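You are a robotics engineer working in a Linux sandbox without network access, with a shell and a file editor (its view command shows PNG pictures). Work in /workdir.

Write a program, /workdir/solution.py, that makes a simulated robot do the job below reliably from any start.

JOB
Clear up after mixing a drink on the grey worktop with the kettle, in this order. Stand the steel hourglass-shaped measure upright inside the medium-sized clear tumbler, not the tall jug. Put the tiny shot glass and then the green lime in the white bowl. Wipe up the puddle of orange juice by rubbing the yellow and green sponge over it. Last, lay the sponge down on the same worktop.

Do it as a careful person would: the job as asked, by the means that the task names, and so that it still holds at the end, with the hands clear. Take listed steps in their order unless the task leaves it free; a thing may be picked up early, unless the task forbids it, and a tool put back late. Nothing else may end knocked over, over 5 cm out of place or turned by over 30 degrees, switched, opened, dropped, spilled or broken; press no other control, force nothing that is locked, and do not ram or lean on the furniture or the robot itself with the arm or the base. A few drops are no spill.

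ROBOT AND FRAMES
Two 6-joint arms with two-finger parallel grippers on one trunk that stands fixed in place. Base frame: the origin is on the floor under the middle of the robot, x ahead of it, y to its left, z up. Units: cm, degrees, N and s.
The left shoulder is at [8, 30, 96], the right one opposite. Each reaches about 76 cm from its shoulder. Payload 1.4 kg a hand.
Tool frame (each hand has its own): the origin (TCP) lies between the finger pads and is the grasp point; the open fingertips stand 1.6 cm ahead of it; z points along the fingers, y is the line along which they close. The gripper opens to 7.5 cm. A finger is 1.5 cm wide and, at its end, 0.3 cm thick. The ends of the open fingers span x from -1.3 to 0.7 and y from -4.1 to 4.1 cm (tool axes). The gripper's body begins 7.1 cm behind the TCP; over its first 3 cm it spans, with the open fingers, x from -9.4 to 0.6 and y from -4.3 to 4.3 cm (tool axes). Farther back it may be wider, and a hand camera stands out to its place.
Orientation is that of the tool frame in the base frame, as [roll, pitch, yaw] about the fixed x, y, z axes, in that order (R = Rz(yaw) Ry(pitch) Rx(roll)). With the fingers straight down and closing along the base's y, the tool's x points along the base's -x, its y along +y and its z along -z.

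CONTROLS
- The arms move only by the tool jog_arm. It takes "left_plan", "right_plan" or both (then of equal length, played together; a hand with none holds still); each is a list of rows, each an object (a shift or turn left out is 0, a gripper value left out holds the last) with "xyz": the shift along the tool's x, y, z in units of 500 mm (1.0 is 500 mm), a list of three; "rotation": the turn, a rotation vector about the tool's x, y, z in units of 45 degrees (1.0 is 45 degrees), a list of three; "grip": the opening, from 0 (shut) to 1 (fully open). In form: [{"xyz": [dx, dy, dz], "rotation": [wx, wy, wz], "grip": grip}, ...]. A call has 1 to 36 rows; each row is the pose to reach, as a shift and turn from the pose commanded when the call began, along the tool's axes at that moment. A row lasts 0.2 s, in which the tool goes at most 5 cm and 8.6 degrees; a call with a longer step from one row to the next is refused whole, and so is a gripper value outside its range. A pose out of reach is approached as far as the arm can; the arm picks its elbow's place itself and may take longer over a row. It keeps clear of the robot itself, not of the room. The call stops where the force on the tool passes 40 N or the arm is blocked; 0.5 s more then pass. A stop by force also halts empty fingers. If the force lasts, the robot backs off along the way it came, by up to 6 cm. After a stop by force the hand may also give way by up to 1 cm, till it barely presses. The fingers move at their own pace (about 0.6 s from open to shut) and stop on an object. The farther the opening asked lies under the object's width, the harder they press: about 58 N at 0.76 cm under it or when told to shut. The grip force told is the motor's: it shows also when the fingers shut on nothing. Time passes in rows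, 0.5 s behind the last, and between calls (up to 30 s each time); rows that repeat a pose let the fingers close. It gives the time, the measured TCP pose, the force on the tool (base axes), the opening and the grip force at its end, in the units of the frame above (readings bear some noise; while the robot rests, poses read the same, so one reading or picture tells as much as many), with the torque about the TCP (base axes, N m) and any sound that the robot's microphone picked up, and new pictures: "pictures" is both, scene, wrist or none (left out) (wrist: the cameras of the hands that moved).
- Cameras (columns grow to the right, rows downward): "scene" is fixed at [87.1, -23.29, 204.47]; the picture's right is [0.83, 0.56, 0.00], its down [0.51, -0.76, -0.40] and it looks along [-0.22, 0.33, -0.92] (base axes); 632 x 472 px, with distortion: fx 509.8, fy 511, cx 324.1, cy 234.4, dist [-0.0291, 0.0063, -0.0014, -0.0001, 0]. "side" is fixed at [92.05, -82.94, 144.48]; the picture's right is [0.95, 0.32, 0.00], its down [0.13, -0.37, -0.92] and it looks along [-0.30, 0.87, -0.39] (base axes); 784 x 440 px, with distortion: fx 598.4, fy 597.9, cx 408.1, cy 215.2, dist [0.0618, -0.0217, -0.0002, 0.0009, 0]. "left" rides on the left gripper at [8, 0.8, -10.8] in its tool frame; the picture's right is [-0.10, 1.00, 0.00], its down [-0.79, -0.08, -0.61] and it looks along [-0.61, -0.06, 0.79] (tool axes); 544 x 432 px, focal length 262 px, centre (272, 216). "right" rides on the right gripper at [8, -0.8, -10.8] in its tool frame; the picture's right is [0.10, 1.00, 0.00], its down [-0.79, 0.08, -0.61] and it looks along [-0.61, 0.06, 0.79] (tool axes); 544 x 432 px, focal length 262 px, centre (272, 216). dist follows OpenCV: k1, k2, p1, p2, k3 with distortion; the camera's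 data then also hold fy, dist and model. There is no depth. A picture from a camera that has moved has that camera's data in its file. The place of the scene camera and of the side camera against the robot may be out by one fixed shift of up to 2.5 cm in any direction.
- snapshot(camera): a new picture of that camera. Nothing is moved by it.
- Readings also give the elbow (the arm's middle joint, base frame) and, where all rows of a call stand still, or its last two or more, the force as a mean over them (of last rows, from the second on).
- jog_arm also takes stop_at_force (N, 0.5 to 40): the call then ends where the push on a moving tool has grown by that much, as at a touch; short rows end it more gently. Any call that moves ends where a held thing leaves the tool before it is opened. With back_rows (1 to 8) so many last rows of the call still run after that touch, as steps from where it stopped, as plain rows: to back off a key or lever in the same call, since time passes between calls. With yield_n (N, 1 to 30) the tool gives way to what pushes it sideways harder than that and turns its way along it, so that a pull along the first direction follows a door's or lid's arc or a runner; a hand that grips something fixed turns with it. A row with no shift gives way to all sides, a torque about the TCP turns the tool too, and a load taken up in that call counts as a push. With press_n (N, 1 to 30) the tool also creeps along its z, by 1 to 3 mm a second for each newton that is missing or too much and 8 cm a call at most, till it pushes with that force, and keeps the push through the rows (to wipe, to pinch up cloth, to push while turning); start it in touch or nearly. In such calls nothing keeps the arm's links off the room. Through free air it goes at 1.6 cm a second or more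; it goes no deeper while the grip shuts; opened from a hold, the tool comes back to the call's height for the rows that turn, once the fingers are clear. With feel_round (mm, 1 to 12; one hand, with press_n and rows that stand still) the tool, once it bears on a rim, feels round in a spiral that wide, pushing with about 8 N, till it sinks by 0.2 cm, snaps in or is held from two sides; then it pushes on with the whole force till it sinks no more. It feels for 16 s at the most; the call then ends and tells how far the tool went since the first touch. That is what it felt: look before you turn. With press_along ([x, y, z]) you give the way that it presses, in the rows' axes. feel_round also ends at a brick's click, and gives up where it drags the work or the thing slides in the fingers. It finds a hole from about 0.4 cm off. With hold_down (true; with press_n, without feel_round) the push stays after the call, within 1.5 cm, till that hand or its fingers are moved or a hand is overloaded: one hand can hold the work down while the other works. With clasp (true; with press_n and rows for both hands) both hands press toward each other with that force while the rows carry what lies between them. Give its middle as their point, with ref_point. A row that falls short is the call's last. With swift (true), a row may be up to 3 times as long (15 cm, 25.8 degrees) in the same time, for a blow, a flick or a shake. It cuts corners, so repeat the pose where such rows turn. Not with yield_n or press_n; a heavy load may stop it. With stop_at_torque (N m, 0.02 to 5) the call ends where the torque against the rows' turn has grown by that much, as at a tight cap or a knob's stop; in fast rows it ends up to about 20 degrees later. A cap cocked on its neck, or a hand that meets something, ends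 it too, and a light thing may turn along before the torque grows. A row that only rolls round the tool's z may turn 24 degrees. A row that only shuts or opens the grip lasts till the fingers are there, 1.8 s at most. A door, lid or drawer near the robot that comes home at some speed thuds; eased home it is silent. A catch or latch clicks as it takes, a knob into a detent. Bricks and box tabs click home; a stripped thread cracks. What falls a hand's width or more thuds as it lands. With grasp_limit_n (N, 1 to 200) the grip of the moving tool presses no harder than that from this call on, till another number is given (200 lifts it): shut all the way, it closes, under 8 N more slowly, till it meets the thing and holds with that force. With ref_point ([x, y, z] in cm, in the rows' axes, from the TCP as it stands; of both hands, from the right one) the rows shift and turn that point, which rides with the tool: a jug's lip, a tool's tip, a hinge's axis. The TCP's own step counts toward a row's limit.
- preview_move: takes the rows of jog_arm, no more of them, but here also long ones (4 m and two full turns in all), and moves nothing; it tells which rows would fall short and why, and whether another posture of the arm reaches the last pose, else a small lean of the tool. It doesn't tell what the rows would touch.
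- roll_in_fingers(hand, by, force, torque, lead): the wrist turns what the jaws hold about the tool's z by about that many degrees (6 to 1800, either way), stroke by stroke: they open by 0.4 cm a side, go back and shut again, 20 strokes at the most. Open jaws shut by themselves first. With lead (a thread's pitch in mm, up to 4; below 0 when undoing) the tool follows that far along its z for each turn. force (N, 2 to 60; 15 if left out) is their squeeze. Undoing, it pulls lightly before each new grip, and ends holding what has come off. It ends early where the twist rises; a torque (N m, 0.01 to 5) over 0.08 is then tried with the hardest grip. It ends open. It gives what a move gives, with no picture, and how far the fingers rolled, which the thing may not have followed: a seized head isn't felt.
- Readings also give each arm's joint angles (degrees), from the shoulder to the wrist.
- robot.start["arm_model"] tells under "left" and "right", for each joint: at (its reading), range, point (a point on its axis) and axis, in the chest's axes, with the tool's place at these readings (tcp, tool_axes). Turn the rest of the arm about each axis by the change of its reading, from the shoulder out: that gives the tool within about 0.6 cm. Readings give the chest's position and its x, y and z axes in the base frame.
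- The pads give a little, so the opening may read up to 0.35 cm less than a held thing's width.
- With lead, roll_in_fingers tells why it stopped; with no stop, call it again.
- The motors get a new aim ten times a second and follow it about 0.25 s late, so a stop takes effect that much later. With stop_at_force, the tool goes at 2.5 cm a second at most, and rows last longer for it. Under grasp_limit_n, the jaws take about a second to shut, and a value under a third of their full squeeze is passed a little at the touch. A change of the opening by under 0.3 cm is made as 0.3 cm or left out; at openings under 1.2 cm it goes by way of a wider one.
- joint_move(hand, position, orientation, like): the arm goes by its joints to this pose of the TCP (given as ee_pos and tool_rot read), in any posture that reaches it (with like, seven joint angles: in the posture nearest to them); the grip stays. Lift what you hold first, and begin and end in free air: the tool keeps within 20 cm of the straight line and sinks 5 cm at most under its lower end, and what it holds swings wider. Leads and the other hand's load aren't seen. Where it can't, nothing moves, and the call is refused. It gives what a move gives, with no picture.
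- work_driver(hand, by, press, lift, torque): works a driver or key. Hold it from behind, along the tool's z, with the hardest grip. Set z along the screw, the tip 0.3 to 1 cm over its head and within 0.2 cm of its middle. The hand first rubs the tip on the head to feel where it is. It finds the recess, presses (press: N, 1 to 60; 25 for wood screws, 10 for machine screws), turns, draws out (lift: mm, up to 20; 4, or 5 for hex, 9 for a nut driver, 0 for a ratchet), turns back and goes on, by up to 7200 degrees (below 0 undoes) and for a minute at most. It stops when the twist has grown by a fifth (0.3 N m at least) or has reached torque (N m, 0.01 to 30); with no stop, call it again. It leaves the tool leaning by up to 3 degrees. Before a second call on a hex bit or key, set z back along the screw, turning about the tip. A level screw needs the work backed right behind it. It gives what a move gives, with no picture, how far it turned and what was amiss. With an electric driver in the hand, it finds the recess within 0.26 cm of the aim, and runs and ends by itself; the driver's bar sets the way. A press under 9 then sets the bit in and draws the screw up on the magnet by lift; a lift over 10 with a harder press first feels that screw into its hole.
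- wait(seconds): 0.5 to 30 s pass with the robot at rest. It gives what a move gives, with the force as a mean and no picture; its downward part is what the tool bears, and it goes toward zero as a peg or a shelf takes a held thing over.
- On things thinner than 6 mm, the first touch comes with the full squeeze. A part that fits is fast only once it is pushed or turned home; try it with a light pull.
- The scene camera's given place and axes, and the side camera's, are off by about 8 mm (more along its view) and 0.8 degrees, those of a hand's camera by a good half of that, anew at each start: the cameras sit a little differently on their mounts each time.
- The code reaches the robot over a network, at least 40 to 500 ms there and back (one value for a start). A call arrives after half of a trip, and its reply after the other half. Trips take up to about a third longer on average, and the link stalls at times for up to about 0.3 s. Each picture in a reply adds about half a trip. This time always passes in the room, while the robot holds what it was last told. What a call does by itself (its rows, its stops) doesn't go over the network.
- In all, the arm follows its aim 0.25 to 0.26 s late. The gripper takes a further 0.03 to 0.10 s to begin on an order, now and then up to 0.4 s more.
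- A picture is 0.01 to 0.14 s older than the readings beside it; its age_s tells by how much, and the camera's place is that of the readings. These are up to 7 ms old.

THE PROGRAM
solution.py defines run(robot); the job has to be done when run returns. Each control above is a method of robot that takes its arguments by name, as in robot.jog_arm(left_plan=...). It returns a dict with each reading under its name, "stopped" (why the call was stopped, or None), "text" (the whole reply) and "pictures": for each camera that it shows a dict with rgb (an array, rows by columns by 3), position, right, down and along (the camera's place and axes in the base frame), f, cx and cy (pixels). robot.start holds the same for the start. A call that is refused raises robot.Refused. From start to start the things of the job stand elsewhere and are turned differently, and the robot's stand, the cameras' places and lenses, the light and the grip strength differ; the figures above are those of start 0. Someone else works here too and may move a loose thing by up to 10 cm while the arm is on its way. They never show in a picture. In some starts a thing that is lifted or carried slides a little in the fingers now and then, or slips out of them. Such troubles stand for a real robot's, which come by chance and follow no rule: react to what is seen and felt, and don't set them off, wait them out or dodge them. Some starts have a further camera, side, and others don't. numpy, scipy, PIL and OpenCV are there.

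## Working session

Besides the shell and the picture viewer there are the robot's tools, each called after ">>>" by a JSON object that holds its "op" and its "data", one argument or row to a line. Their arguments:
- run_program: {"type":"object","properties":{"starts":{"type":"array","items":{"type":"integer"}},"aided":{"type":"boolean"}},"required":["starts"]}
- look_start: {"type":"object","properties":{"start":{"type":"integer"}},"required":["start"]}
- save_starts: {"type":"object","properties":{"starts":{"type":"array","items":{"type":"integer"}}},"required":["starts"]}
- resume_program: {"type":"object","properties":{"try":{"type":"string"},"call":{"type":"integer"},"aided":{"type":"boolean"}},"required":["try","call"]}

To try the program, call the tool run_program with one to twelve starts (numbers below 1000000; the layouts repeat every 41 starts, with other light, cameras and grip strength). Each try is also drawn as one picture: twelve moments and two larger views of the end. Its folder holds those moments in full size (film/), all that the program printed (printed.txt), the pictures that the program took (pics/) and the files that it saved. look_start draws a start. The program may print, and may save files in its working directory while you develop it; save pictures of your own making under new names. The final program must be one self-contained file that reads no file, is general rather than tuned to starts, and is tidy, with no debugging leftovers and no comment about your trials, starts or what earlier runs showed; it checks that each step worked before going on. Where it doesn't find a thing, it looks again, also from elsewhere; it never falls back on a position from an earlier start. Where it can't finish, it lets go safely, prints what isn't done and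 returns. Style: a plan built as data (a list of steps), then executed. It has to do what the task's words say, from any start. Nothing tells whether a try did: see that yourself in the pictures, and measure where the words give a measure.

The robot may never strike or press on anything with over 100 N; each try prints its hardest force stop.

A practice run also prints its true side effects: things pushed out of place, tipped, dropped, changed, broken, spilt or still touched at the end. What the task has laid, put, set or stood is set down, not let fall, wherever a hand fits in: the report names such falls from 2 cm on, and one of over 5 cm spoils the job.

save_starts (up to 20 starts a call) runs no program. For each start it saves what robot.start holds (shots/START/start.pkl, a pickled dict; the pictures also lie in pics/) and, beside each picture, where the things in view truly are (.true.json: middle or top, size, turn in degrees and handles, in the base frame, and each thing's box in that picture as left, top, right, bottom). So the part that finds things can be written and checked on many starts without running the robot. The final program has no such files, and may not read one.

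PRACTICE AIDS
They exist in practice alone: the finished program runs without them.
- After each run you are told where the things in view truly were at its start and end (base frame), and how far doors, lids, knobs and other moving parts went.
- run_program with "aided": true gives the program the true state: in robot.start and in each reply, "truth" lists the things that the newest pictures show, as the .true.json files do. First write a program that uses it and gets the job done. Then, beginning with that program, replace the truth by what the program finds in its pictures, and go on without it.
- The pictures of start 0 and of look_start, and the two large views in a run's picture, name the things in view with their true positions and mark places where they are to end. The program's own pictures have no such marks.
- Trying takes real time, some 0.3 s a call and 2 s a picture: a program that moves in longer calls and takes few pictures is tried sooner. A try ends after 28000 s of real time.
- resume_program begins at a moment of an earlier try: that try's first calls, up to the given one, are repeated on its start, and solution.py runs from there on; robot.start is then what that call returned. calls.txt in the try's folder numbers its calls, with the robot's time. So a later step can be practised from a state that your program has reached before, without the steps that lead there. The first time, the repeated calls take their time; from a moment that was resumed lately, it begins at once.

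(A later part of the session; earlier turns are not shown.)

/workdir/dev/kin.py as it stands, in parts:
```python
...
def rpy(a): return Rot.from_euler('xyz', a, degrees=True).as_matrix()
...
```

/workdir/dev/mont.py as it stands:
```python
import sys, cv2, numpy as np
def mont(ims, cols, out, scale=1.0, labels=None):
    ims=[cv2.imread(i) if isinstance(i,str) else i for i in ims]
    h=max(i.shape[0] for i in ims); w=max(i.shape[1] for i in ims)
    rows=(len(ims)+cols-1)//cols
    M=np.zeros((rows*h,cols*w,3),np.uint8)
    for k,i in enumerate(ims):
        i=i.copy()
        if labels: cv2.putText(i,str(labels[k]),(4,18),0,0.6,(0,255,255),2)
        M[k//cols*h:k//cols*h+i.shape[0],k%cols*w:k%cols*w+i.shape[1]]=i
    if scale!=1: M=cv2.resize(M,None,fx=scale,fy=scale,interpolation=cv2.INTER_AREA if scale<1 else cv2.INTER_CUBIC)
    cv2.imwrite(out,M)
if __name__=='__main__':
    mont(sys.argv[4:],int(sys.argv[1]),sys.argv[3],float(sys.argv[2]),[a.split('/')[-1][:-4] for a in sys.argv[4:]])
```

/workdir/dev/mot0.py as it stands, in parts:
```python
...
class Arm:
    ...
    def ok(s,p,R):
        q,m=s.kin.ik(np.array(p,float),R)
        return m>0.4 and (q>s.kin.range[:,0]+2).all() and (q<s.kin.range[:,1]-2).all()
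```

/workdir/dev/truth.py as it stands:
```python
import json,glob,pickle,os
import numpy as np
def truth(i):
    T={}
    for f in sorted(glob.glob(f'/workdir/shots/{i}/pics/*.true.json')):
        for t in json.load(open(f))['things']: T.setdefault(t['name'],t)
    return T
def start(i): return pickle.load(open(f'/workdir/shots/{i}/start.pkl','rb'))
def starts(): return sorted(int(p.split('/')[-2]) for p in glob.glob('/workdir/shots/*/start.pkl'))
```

```bash
cd /workdir; ls runs/003_start2 runs/003_start2/pics | tr '\n' ' '; head -16 runs/003_start2/printed.txt; python3 dev/mont.py 3 1 v/m1.png $(ls runs/003_start2/pics/*_left.png | sed -n 2,13p)
```

```text
runs/003_start2: calls.txt film film.png log.pkl pics printed.txt solution.py  runs/003_start2/pics: 000_left.json 000_left.png 000_right.json 000_right.png 000_scene.json 000_scene.png 000_side.json 000_side.png 001_left.json 001_left.png 002_right.json 002_right.png 004_left.json 004_left.png 005_left.json 005_left.png 006_left.json 006_left.png 008_left.json 008_left.png 009_left.json 009_left.png 010_left.json 010_left.png 012_left.json 012_left.png 013_left.json 013_left.png 014_left.json 014_left.png 016_left.json 016_left.png 017_left.json 017_left.png 018_left.json 018_left.png 018_scene.json 018_scene.png 019_right.json 019_right.png 020_right.json 020_right.png 021_right.json 021_right.png 023_right.json 023_right.png 024_right.json 024_right.png 025_right.json 025_right.png 027_right.json 027_right.png 028_right.json 028_right.png 029_right.json 029_right.png 029_scene.json 029_scene.png <class 'list'> ['spirit measure', 'tumbler', 'shot glass', 'cereal bowl', 'lime', 'sponge', 'left wet bar worktop', 'mug', 'whisky tumbler', 'kettle switch', 'top wet bar drawer', 'second wet bar drawer', 'kettle base',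 'kettle']
left up cmd [ 30.  30. 112.] err [ 0.08  0.02 -0.39] rot [0.2 0.4 0.4] F [-1.5, -1.4, -3.3] gap 7.5 None 2.6
right up cmd [ 30. -30. 112.] err [ 0.16 -0.02 -0.3 ] rot [0.1 0.3 0.1] F [0.3, -0.4, -1.3] gap 7.5 None 5.5
left grip cmd [ 30.  30. 112.] err [ 0.03  0.04 -0.19] rot [0.3 0.3 0.2] F [-2.1, -0.6, -2.3] gap 3.8 None 7.5
left grip cmd [ 30.  30. 112.] err [ 0.02  0.04 -0.19] rot [0.1 0.2 0.3] F [0.0, -1.9, -0.1] gap 0.0 None 9.6
left grip cmd [ 30.  30. 112.] err [ 0.02  0.01 -0.18] rot [0.2 0.2 0.1] F [-1.4, 0.5, -1.7] gap 7.46 None 11.7
left spirit measure cmd [ 39.31  14.95 112.55] err [-0.22  0.1  -0.01] rot [-0.1  0.3 -0.2] F [0.2, 0.8, -0.1] gap 7.46 None 14.1
left spirit measure cmd [ 39.35  17.63 110.5 ] err [ 0.08 -0.05 -0.08] rot [0.1 0.3 0.5] F [2.0, -2.2, 2.3] gap 7.46 None 16.2
left spirit measure cmd [ 39.69  16.49 108.11] err [0.06 0.02 0.04] rot [ 0.2  0.3 -0.4] F [2.9, -0.1, 5.1] gap 7.46 None 17.9
left lime cmd [ 47.67   8.9  110.5 ] err [-0.05  0.3   0.1 ] rot [-0.3 -0.2  0.7] F [-4.3, 2.4, -3.8] gap 7.46 None 19.8
left lime cmd [ 47.9    7.73 108.11] err [ 0.16  0.01 -0.31] rot [ 0.2  0.4 -0.1] F [4.4, -1.2, 1.4] gap 7.46 None 21.5
left whisky tumbler cmd [ 49.44  17.37 110.5 ] err [-0.24  0.09  0.06] rot [-0.  -0.   0.5] F [-2.6, 0.9, -2.9] gap 7.46 None 23.3
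left whisky tumbler cmd [ 49.88  16.25 108.11] err [ 0.14 -0.02 -0.19] rot [ 0.2  0.4 -0.4] F [3.1, -0.9, 2.8] gap 7.46 None 25.1
left shot glass cmd [ 58.99   8.88 108.11] err [-0.08  0.33  0.25] rot [-0.2 -0.3  0.4] F [-4.3, 1.8, -3.4] gap 7.46 None 27.0
left home cmd [ 30.  30. 112.] err [ 0.19  0.01 -0.4 ] rot [0.4 0.3 0.4] F [1.5, -0.6, -1.5] gap 7.46 None 30.3
right sponge cmd [ 36.18 -26.16 112.55] err [-0.31 -0.15 -0.09] rot [0.3 0.7 0.3] F [-3.8, -1.8, -3.2] gap 7.5 None 32.2
```

View /workdir/v/m1.png

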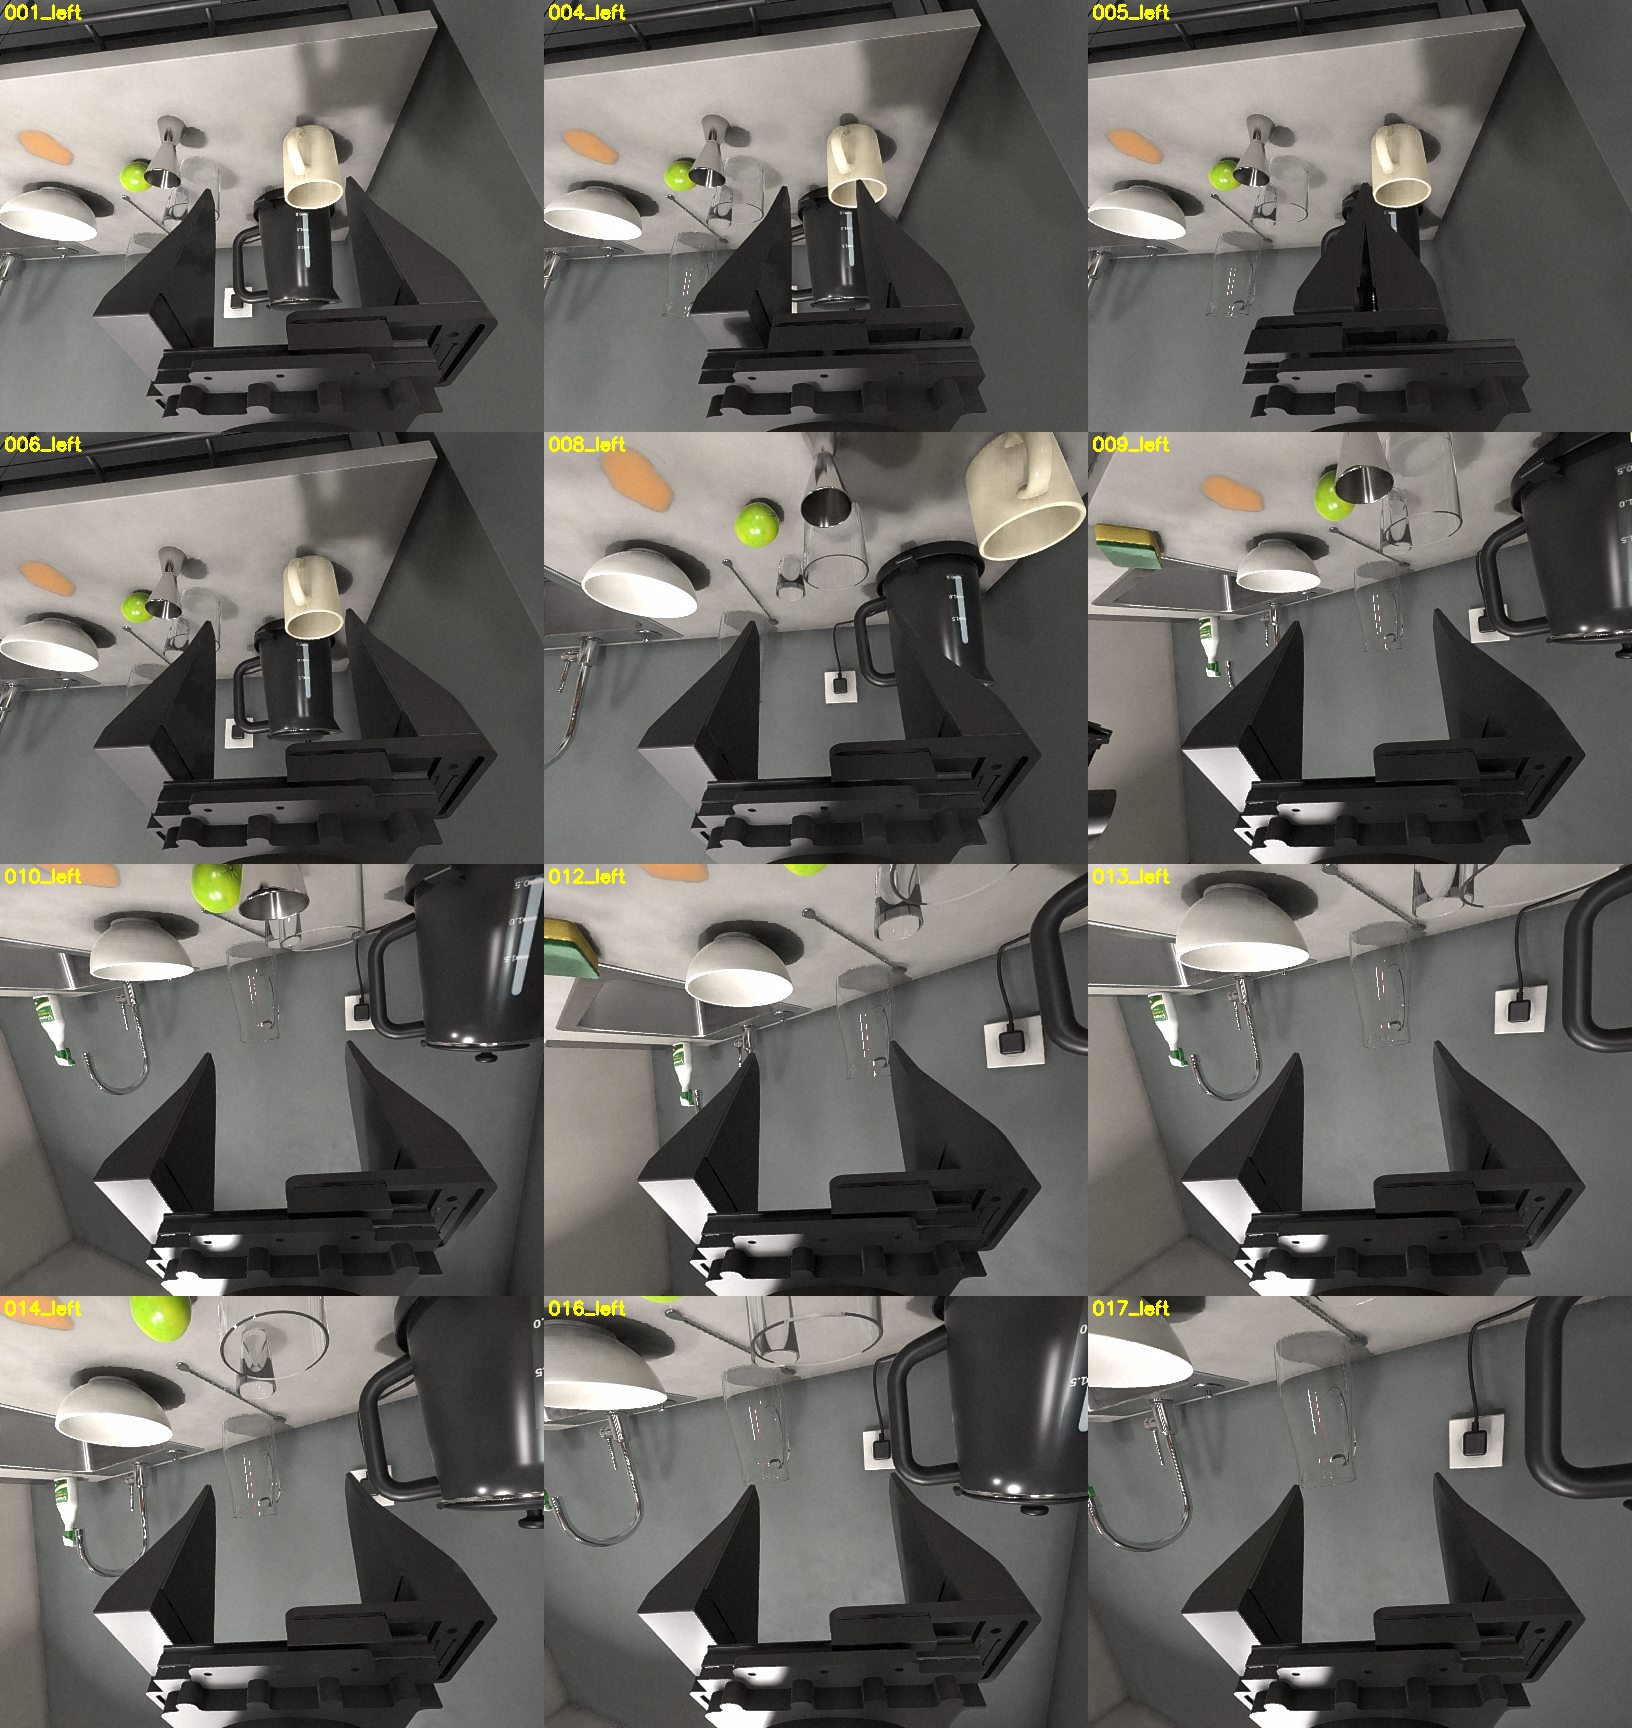

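```bash
cd /workdir; cat > dev/an1.py <<'E'
import sys; sys.path.insert(0,'dev')
from truth import *; from kin import *; from mont import mont
import cv2
np.set_printoptions(precision=2,suppress=True,linewidth=200)
L=pickle.load(open('runs/003_start2/log.pkl','rb'))
for k in (6,7):
    print(L[k]['r']['truth'])
r=L[6]['r']; p=r['pictures']['left']; R=rpy(r['left_tool_rot'])
print(R.T@(p['position']-r['left_ee_pos']),R.T@p['right'],R.T@p['down'],R.T@p['along'],p['f'])
E
python3 dev/an1.py
```

```text
[{'name': 'spirit measure', 'centre': [43.9, 14.8, 95.4], 'size': [4.4, 4.2, 8.8], 'yaw': 17.0, 'tilt': 0, 'foot_top_z': [91.0, 99.8]}, {'name': 'tumbler', 'top': [54.2, 14.9, 92.5], 'size': [5.0, 5.0], 'yaw': -2.0}, {'name': 'shot glass', 'centre': [63.2, 7.2, 94.0], 'size': [4.8, 4.6, 6.0], 'yaw': -153.0, 'tilt': 0, 'foot_top_z': [91.0, 97.0]}, {'name': 'cereal bowl', 'centre': [59.0, -15.0, 94.4], 'size': [15.0, 14.8, 6.8], 'yaw': 0.0, 'tilt': 0, 'foot_top_z': [91.0, 97.8]}, {'name': 'lime', 'centre': [51.9, 5.6, 93.4], 'corners': [[52.1, 8.3, 93.6], [49.4, 6.6, 92.9], [51.6, 2.9, 93.1], [54.3, 4.4, 93.0]], 'top_z': 95.7}, {'name': 'sponge', 'centre': [40.6, -27.4, 92.6], 'corners': [[41.7, -22.1, 93.9], [36.1, -24.4, 92.7], [39.6, -32.7, 93.9], [45.1, -30.4, 91.3]], 'top_z': 94.2}, {'name': 'left wet bar worktop', 'top': [65.8, 8.1, 91.0], 'size': [74.9, 59.6], 'yaw': -90.0}, {'name': 'whisky tumbler', 'centre': [54.2, 14.9, 95.4], 'size': [8.0, 7.6, 8.8], 'yaw': -2.0, 'tilt': 0, 'foot_top_z': [91.0, 99.8]}, {'name': 'mug', 'centre': [48.0, 33.0, 95.7], 'size': [11.6, 7.8, 9.5], 'yaw': -160.0, 'tilt': 0, 'foot_top_z': [91.0, 100.5], 'handles': [[43.0, 31.2, 96.5]]}, {'name': 'kettle switch', 'centre': [61.3, 25.3, 94.8], 'handles': [[60.9, 25.0, 95.2]], 'moves': 'turns',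 'axis': [0.5, -0.87, 0.0], 'pivot': [64.7, 27.2, 94.8], 'now': 0.0, 'shut_open': [0.0, 14.0]}, {'name': 'kettle lid', 'centre': [71.1, 30.5, 112.5], 'handles': [[71.0, 32.1, 114.8]], 'moves': 'turns', 'axis': [1.0, 0.0, 0.0], 'pivot': [71.0, 24.6, 112.5], 'now': -0.0, 'shut_open': [0.0, 82.0]}, {'name': 'kettle', 'centre': [71.0, 27.7, 102.4], 'size': [21.9, 15.6, 19.6], 'yaw': -90.0, 'tilt': 0, 'foot_top_z': [92.6, 112.2], 'handles': [[71.0, 18.3, 103.9]]}, {'name': 'top wet bar drawer', 'centre': [59.5, 13.8, 78.7], 'handles': [[35.0, 13.8, 80.5]], 'moves': 'slides', 'axis': [-1.0, 0.0, 0.0], 'now': 0.0, 'shut_open': [0.0, 47.5]}, {'name': 'kettle base', 'centre': [71.0, 30.8, 92.1], 'size': [17.9, 17.9, 2.3], 'yaw': -90.0, 'tilt': 0, 'foot_top_z': [91.0, 93.3]}]
[{'name': 'spirit measure', 'centre': [43.9, 14.8, 95.4], 'size': [4.4, 4.2, 8.8], 'yaw': 17.0, 'tilt': 0, 'foot_top_z': [91.0, 99.8]}, {'name': 'tumbler', 'top': [54.2, 14.9, 92.5], 'size': [5.0, 5.0], 'yaw': -2.0}, {'name': 'shot glass', 'centre': [63.2, 7.2, 94.0], 'size': [4.8, 4.6, 6.0], 'yaw': -153.0, 'tilt': 0, 'foot_top_z': [91.0, 97.0]}, {'name': 'cereal bowl', 'centre': [59.0, -15.0, 94.4], 'size': [15.0, 14.8, 6.8], 'yaw': 0.0, 'tilt': 0, 'foot_top_z': [91.0, 97.8]}, {'name': 'lime', 'centre': [51.9, 5.6, 93.4], 'corners': [[52.1, 8.3, 93.6], [49.4, 6.6, 92.9], [51.6, 2.9, 93.1], [54.3, 4.4, 93.0]], 'top_z': 95.7}, {'name': 'sponge', 'centre': [40.6, -27.4, 92.6], 'corners': [[41.7, -22.1, 93.9], [36.1, -24.4, 92.7], [39.6, -32.7, 93.9], [45.1, -30.4, 91.3]], 'top_z': 94.2}, {'name': 'left wet bar worktop', 'top': [65.8, 8.1, 91.0], 'size': [74.9, 59.6], 'yaw': -90.0}, {'name': 'whisky tumbler', 'centre': [54.2, 14.9, 95.4], 'size': [8.0, 7.6, 8.8], 'yaw': -2.0, 'tilt': 0, 'foot_top_z': [91.0, 99.8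]}, {'name': 'mug', 'centre': [48.0, 33.0, 95.7], 'size': [11.6, 7.8, 9.5], 'yaw': -160.0, 'tilt': 0, 'foot_top_z': [91.0, 100.5], 'handles': [[43.0, 31.2, 96.5]]}, {'name': 'kettle switch', 'centre': [61.3, 25.3, 94.8], 'handles': [[60.9, 25.0, 95.2]], 'moves': 'turns', 'axis': [0.5, -0.87, 0.0], 'pivot': [64.7, 27.2, 94.8], 'now': 0.0, 'shut_open': [0.0, 14.0]}, {'name': 'kettle lid', 'centre': [71.1, 30.5, 112.5], 'handles': [[71.0, 32.1, 114.8]], 'moves': 'turns', 'axis': [1.0, 0.0, 0.0], 'pivot': [71.0, 24.6, 112.5], 'now': -0.0, 'shut_open': [0.0, 82.0]}, {'name': 'kettle', 'centre': [71.0, 27.7, 102.4], 'size': [21.9, 15.6, 19.6], 'yaw': -90.0, 'tilt': 0, 'foot_top_z': [92.6, 112.2], 'handles': [[71.0, 18.3, 103.9]]}, {'name': 'top wet bar drawer', 'centre': [59.5, 13.8, 78.7], 'handles': [[35.0, 13.8, 80.5]], 'moves': 'slides', 'axis': [-1.0, 0.0, 0.0], 'now': 0.0, 'shut_open': [0.0, 47.5]}, {'name': 'kettle base', 'centre': [71.0, 30.8, 92.1], 'size': [17.9, 17.9, 2.3], 'yaw': -90.0, 'tilt': 0, 'foot_top_z': [91.0, 93.3]}]
[  7.98   0.79 -10.89] [-0.1  1.  -0. ] [-0.79 -0.08 -0.61] [-0.61 -0.06  0.79] 262.5
```

```bash
cd /workdir; cat > dev/cam.py <<'E'
import numpy as np, cv2
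from scipy.spatial.transform import Rotation as Rot
class Cam:
    def __init__(s,p):
        s.rgb=p['rgb']; s.pos=np.array(p['position'],float)
        M=np.array([p['right'],p['down'],p['along']],float).T
        u,_,vt=np.linalg.svd(M); s.R=u@vt
        s.f=np.array([p['f'],p.get('fy',p['f'])]); s.c=np.array([p['cx'],p['cy']]); s.dist=np.array(p.get('dist',np.zeros(5)),float)
    def project(s,P):
        X=(np.asarray(P,float)-s.pos)@s.R
        z=np.maximum(X[...,2],1e-3)
        x,y=X[...,0]/z,X[...,1]/z
        k1,k2,p1,p2,k3=s.dist
        r2=x*x+y*y; g=1+r2*(k1+r2*(k2+r2*k3))
        return np.stack([x*g+2*p1*x*y+p2*(r2+2*x*x),y*g+p1*(r2+2*y*y)+2*p2*x*y],-1)*s.f+s.c-0.5
    def ray(s,uv):
        uv=np.asarray(uv,float)
        n=cv2.undistortPoints(((uv+0.5-s.c)/s.f).reshape(-1,1,2),np.eye(3),s.dist).reshape(uv.shape)
        return np.concatenate([n,np.ones(uv.shape[:-1]+(1,))],-1)@s.R.T
    def plane(s,uv,z):
        d=s.ray(uv); return s.pos+d*((z-s.pos[2])/d[...,2:])
def circle(c,r,z,n=72):
    a=np.linspace(0,2*np.pi,n,endpoint=False)
    return np.stack([c[0]+r*np.cos(a),c[1]+r*np.sin(a),z+0*a],-1)
def draw(im,uv,S,col=(0,255,255)):
    for u in uv.reshape(-1,2):
        if np.all(np.abs(u)<3000): cv2.circle(im,tuple(int(v) for v in np.round((u+0.5)*S-0.5)),1,col,-1)
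E
cat > dev/an1.py <<'E'
import sys; sys.path.insert(0,'dev')
from truth import *; from kin import *; from mont import mont; from cam import *
np.set_printoptions(precision=2,suppress=True,linewidth=200)
L=pickle.load(open('runs/003_start2/log.pkl','rb'))
T={t['name']:t for t in L[0]['r']['truth']}
ims=[]
for k,h in ((6,'left'),(7,'left'),(11,'left'),(15,'right'),(18,'right'),(20,'right')):
    c=Cam(L[k]['r']['pictures'][h]); S=2
    im=cv2.resize(c.rgb[:260,40:480,::-1].copy(),None,fx=S,fy=S,interpolation=cv2.INTER_CUBIC)
    for n,r in (('spirit measure',2.15),('whisky tumbler',3.9),('shot glass',2.35),('cereal bowl',7.45),('mug',4)):
        draw(im,c.project(circle(T[n]['centre'],r,T[n]['foot_top_z'][1],36))-[40,0],S)
    draw(im,c.project(T['lime']['centre'])-[40,0],S,(0,0,255))
    ims.append(im)
mont(ims,2,'v/m1.png')
E
python3 dev/an1.py
```

```text
(no output)
```

View /workdir/v/m1.png

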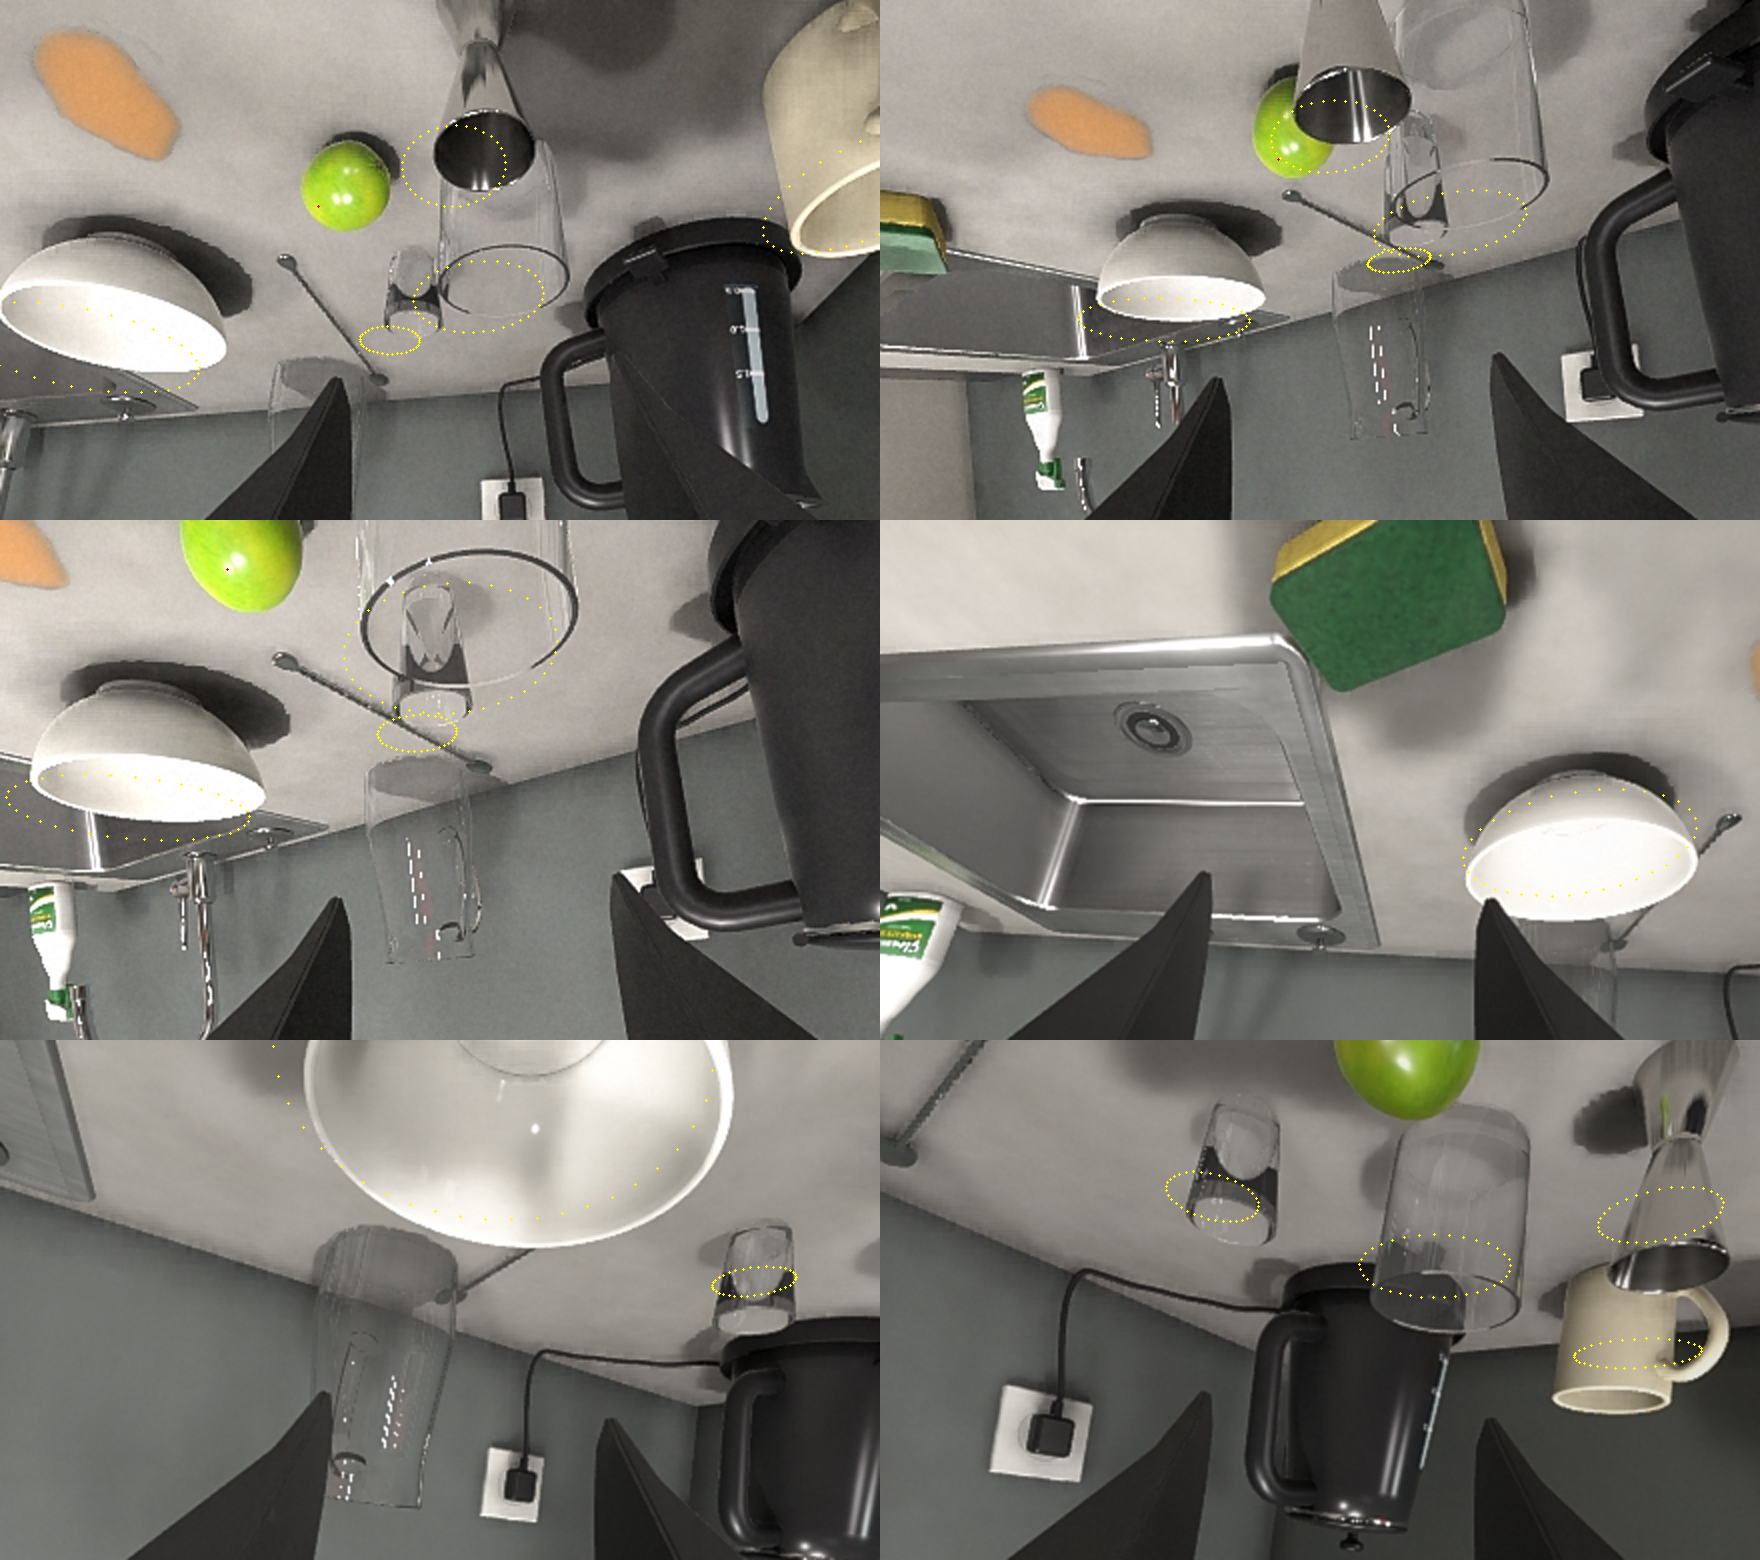

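```bash
cd /workdir; cat > dev/fit0.py <<'E'
import numpy as np, cv2, copy
from scipy.spatial.transform import Rotation as Rot
from scipy.ndimage import map_coordinates
from scipy.optimize import least_squares
from cam import *
def ring(c,r,z,n=48):
    a=np.linspace(0,2*np.pi,n,endpoint=False)
    return np.stack([c[0]+r*np.cos(a),c[1]+r*np.sin(a),z+0*a],-1), np.stack([-np.sin(a),np.cos(a),0*a],-1)
def line(a,b,n=30):
    a,b=np.array(a,float),np.array(b,float)
    return a+(b-a)*np.linspace(0,1,n)[:,None], np.tile((b-a)/np.linalg.norm(b-a),(n,1))
def sides(c,prof,eye,n=12):
    prof=np.array(prof,float)
    z=np.linspace(prof[0,0],prof[-1,0],2*n+1)[1::2]
    r=np.interp(z,prof[:,0],prof[:,1]); s=(np.interp(z+.05,prof[:,0],prof[:,1])-np.interp(z-.05,prof[:,0],prof[:,1]))/.1
    z=z+91
    d=eye[:2]-np.array(c[:2]); k=(r+s*(eye[2]-z))/np.linalg.norm(d); ok=abs(k)<1
    a=np.arctan2(d[1],d[0])+np.concatenate([np.arccos(k[ok]),-np.arccos(k[ok])])
    r,s,z=[np.tile(v[ok],2) for v in (r,s,z)]
    return np.stack([c[0]+r*np.cos(a),c[1]+r*np.sin(a),z],-1), np.stack([s*np.cos(a),s*np.sin(a),1+0*a],-1)
def ellipsoid(c,yaw,ab,eye,n=32):
    M=Rot.from_euler('z',yaw).as_matrix()@np.diag(ab)
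    e=np.linalg.solve(M,eye-c); D=np.linalg.norm(e); e/=D
    u=np.cross(e,[0.1,0.05,1]); u/=np.linalg.norm(u); v=np.cross(e,u)
    a=np.linspace(0,2*np.pi,n,endpoint=False)[:,None]
    return c+(e/D+np.sqrt(1-1/D**2)*(u*np.cos(a)+v*np.sin(a)))@M.T, (-u*np.sin(a)+v*np.cos(a))@M.T
def grads(rgb,s=0.7):
    g=np.log(cv2.GaussianBlur(rgb.astype(np.float32),(0,0),s)+25)
    return cv2.Sobel(g,-1,1,0,ksize=3)/8,cv2.Sobel(g,-1,0,1,ksize=3)/8
def samp(im,uv):
    sh=uv.shape[:-1]; u=uv.reshape(-1,2).astype(np.float32); n=len(u); w=1000; pad=(-n)%w
    u=np.concatenate([u,np.zeros((pad,2),np.float32)]).reshape(-1,w,2)
    o=cv2.remap(im,u,None,cv2.INTER_LINEAR,borderMode=cv2.BORDER_CONSTANT)
    return o.reshape((-1,)+im.shape[2:])[:n].reshape(sh+im.shape[2:])
def normals(c,P,T):
    uv=c.project(P); t=c.project(P+T*0.02)-uv; t/=np.linalg.norm(t,axis=-1,keepdims=True)+1e-9
    return uv,np.stack([t[...,1],-t[...,0]],-1)
def moved(c,x,about=None):
    d=copy.copy(c); r=Rot.from_rotvec(np.radians(x[:3])).as_matrix()
    about=c.pos if about is None else about
    d.R=r@c.R; d.pos=about+r@(c.pos-about)+x[3:6]; return d
def energy(G,uv,n):
    e=samp(G[0],uv)*n[...,:1]+samp(G[1],uv)*n[...,1:]
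    return np.sqrt((e*e).mean(-1))
def match(G,uv,n,W):
    s=np.arange(-W,W+.01,.25)
    e=energy(G,uv[:,None]+n[:,None]*s[:,None],n[:,None])
    from scipy.ndimage import gaussian_filter1d
    e=gaussian_filter1d(e,3,axis=1,mode='nearest')
    k=(np.minimum(e,.08+.2*e)*np.exp(-.5*(s/W)**2)).argmax(1)
    for _ in range(8):
        i=np.arange(len(k)); k=np.where(e[i,np.minimum(k+1,len(s)-1)]>e[i,k],k+1,np.where(e[i,np.maximum(k-1,0)]>e[i,k],k-1,k))
    ee=e[np.arange(len(k)),k]
    return uv+n*s[k][:,None], (ee>0.012)&(k>0)&(k<len(s)-1)
E
cat > dev/an2.py <<'E'
import sys; sys.path.insert(0,'dev')
from truth import *; from kin import *; from mont import mont; from fit0 import *
np.set_printoptions(precision=2,suppress=True,linewidth=200)
L=pickle.load(open(sys.argv[1]+'/log.pkl','rb'))
T={t['name']:t for t in L[0]['r']['truth']}
def curves(eye):
    C=[ring(T[n]['centre'],r,z) for n,r,z in (('spirit measure',2.12,99.8),('whisky tumbler',3.8,99.8),('cereal bowl',7.45,97.7),('mug',3.9,100.5))[:3]]
    cs=np.array(T['lime']['corners']); d=cs[0]-cs[2]; 
    C.append(ellipsoid(np.array(T['lime']['centre']),np.arctan2(d[1],d[0]),[2.7,2.38,2.38],eye))
    x,y,_=T['left wet bar worktop']['top']
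    C+=[line([x-29.8,y-60,91],[x-29.8,y+37,91],60),line([x+29.8,y-37,91],[x+29.8,y+15,91],30)]
    C.append(sides(T['whisky tumbler']['centre'],[(0.5,3.6),(8.8,3.9)],eye))
    return np.concatenate([c[0] for c in C]),np.concatenate([c[1] for c in C])
ims=[];out=[]
for l in L[1:]:
    h=l['hand']
    if h not in l['r']['pictures']: continue
    c=Cam(l['r']['pictures'][h]); G=grads(c.rgb); tcp=np.array(l['r'][h+'_ee_pos'])
    def vis(uv): return (uv[:,0]>3)&(uv[:,0]<540)&(uv[:,1]>3)&((uv[:,1]<175)|((uv[:,1]<280)&(abs(uv[:,0]-290)>200)))
    P,Tn=curves(c.pos); Gc=grads(c.rgb,1.5)
    best=(-1,)
    uv0,n=normals(c,P,Tn); ok=vis(uv0); P0=P[ok]; n=n[ok]
    g=np.arange(-6,6.1,.6); Rt=rpy(l['r'][h+'_tool_rot'])
    for a in g:
      for b in g:
        for r in np.arange(-4.5,4.6,1.5):
            x=np.r_[c.R@[a,b,r],0,0,0]; e=energy(Gc,moved(c,x,tcp).project(P0),n); s=(e/(e+.03)).sum()
            if s>best[0]: best=(s,x)
    x=best[1]
    for W in (8,6,4,3,2,2):
        d=moved(c,x,tcp); P,Tn=curves(d.pos); uv,n=normals(d,P,Tn); m,ok=match(G,uv,n,W); ok&=vis(uv)
        f=lambda x: np.r_[((moved(c,x,tcp).project(P[ok])-m[ok])*n[ok]).sum(1),x[3:]*.3]
        s=least_squares(f,x,loss='cauchy',f_scale=max(W/5,.5)); x=s.x
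    d=moved(c,x,tcp)
    print(h,l['tag'][:6].ljust(6),'rot(tool)',Rt.T@x[:3],'dTCP(tool)',Rt.T@x[3:],'base',x[3:],ok.sum(),round(np.median(abs(s.fun)),2),np.round(l['r'][h+'_joint angles']))
    im=cv2.resize(c.rgb[:260,:,::-1].copy(),None,fx=1.2,fy=1.2); draw(im,d.project(P),1.2); ims.append(im); out.append((l,d))
mont(ims[3:18],3,'v/m1.png'); pickle.dump(out,open('dev/an2.pkl','wb'))
E
time python3 dev/an2.py runs/003_start2
```

```text
left up     rot(tool) [ 8.52 -2.09  1.4 ] dTCP(tool) [-1.25  1.05 -0.21] base [1.04 1.06 0.71] 66 0.32 [  0. -12.   0.  83.  84.  90.   0.]
right up     rot(tool) [ 3.99  6.28 -3.03] dTCP(tool) [ -4.23  -0.14 -11.97] base [-1.16 -0.16 12.65] 63 0.03 [ -0. -11.   0.  83.  84.  90.  -0.]
left grip   rot(tool) [ 7.41 -3.95  1.26] dTCP(tool) [-0.49  1.09 -0.68] base [0.16 1.08 0.83] 69 0.25 [  0. -12.   0.  83.  84.  90.   0.]
left grip   rot(tool) [ 7.7  -1.16  1.13] dTCP(tool) [-1.38  1.97 -2.06] base [0.38 1.97 2.45] 81 0.36 [  0. -12.   0.  83.  84.  90.   0.]
left grip   rot(tool) [ 7.19 -3.45  1.08] dTCP(tool) [-0.59  1.43 -1.23] base [0.02 1.42 1.36] 74 0.32 [  0. -12.   0.  83.  84.  90.   0.]
left spirit rot(tool) [ 1.56 -1.56  0.03] dTCP(tool) [ 0.12 -0.94 -1.02] base [-0.71 -0.92  0.77] 157 0.31 [ 28.   7.   0.  66.  75. 104.  22.]
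left spirit rot(tool) [ 0.92 -1.95  1.18] dTCP(tool) [-0.38 -0.82 -0.62] base [-0.62 -0.58  0.69] 177 0.27 [ 16. -12.   0.  98.  45.  78. -10.]
left spirit rot(tool) [ 2.22 -2.12  1.45] dTCP(tool) [-0.55 -0.28 -0.25] base [-0.1  -0.27  0.61] 154 0.32 [ 22. -24.   0. 122.  17.  90.  -0.]
left lime   rot(tool) [ 1.41 -2.04  1.23] dTCP(tool) [-0.25 -0.31 -0.3 ] base [-0.24 -0.2   0.39] 91 0.2 [24. 11.  0. 75. 44. 80. -9.]
left lime   rot(tool) [ 0.4  -1.64  0.78] dTCP(tool) [-0.31 -1.   -1.06] base [-1.19 -0.49  0.73] 92 0.19 [ 28.   1.   0. 103.  11.  90.  -0.]
left whisky rot(tool) [ 1.3  -1.77  1.3 ] dTCP(tool) [-0.49 -0.51 -0.49] base [-0.29 -0.43  0.69] 127 0.28 [13.  8.  0. 79. 44. 80. -9.]
left whisky rot(tool) [ 1.55 -1.82  1.01] dTCP(tool) [-0.43 -0.54 -0.57] base [-0.47 -0.41  0.63] 99 0.24 [ 17.  -2.   0. 106.  11.  90.  -0.]
left shot g rot(tool) [-0.72 -1.42  0.54] dTCP(tool) [-0.24 -0.92 -1.44] base [-1.46 -0.41  0.82] 50 0.11 [22. 22.  0. 78. 15. 90.  0.]
left home   rot(tool) [ 6.52 -4.59  1.25] dTCP(tool) [-0.21  0.83 -0.97] base [-0.22  0.82  0.98] 79 0.35 [  0. -11.   0.  83.  84.  90.   0.]
right sponge rot(tool) [ 2.55  1.16 -3.36] dTCP(tool) [ 0.14  0.14 -0.03] base [-0.09  0.17 -0.05] 25 0.03 [ 12.  -6.   0.  79.  75. 105.  23.]
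right sponge rot(tool) [-0.15  1.89 -3.17] dTCP(tool) [ 0.04 -0.35  0.96] base [ 0.77 -0.17 -0.65] 123 0.28 [ -3. -25.   0. 106.  50.  77. -11.]
right sponge rot(tool) [ 0.04  1.77 -3.73] dTCP(tool) [ 0.33 -0.4   1.18] base [ 0.96 -0.33 -0.8 ] 83 0.31 [  4. -38.   0. 129.  24.  90.  -0.]
right cereal rot(tool) [ 1.7   2.54 -2.83] dTCP(tool) [ 0.44 -0.08  0.04] base [-0.19 -0.17 -0.36] 99 0.25 [12. 19.  0. 66. 46. 80. -8.]
right cereal rot(tool) [12.33  2.86  2.12] dTCP(tool) [0.72 0.78 0.25] base [-0.3   0.72 -0.75] 49 0.29 [16.  8.  0. 96. 12. 90. -0.]
right lime   rot(tool) [ 2.72  2.85 -2.34] dTCP(tool) [0.49 0.1  0.9 ] base [ 0.19  0.35 -0.95] 120 0.25 [34. 27.  0. 53. 50. 80. -8.]
right lime   rot(tool) [ 3.77  2.79 -2.95] dTCP(tool) [0.88 0.12 0.62] base [ 0.06  0.2  -1.07] 112 0.26 [38. 15.  0. 87. 14. 90. -0.]
right shot g rot(tool) [17.87  7.95  0.31] dTCP(tool) [-0.11  0.87 -4.04] base [-3.52 -1.27  1.75] 39 0.11 [33. 40.  0. 48. 25. 90. -0.]
right home   rot(tool) [14.06  9.02 -3.23] dTCP(tool) [ -5.74   9.13 -11.71] base [ 0.36  9.13 13.04] 61 0.01 [  0. -11.   0.  82.  84.  90.   0.]
real	0m39.815s
user	0m32.908s
sys	0m4.008s
```

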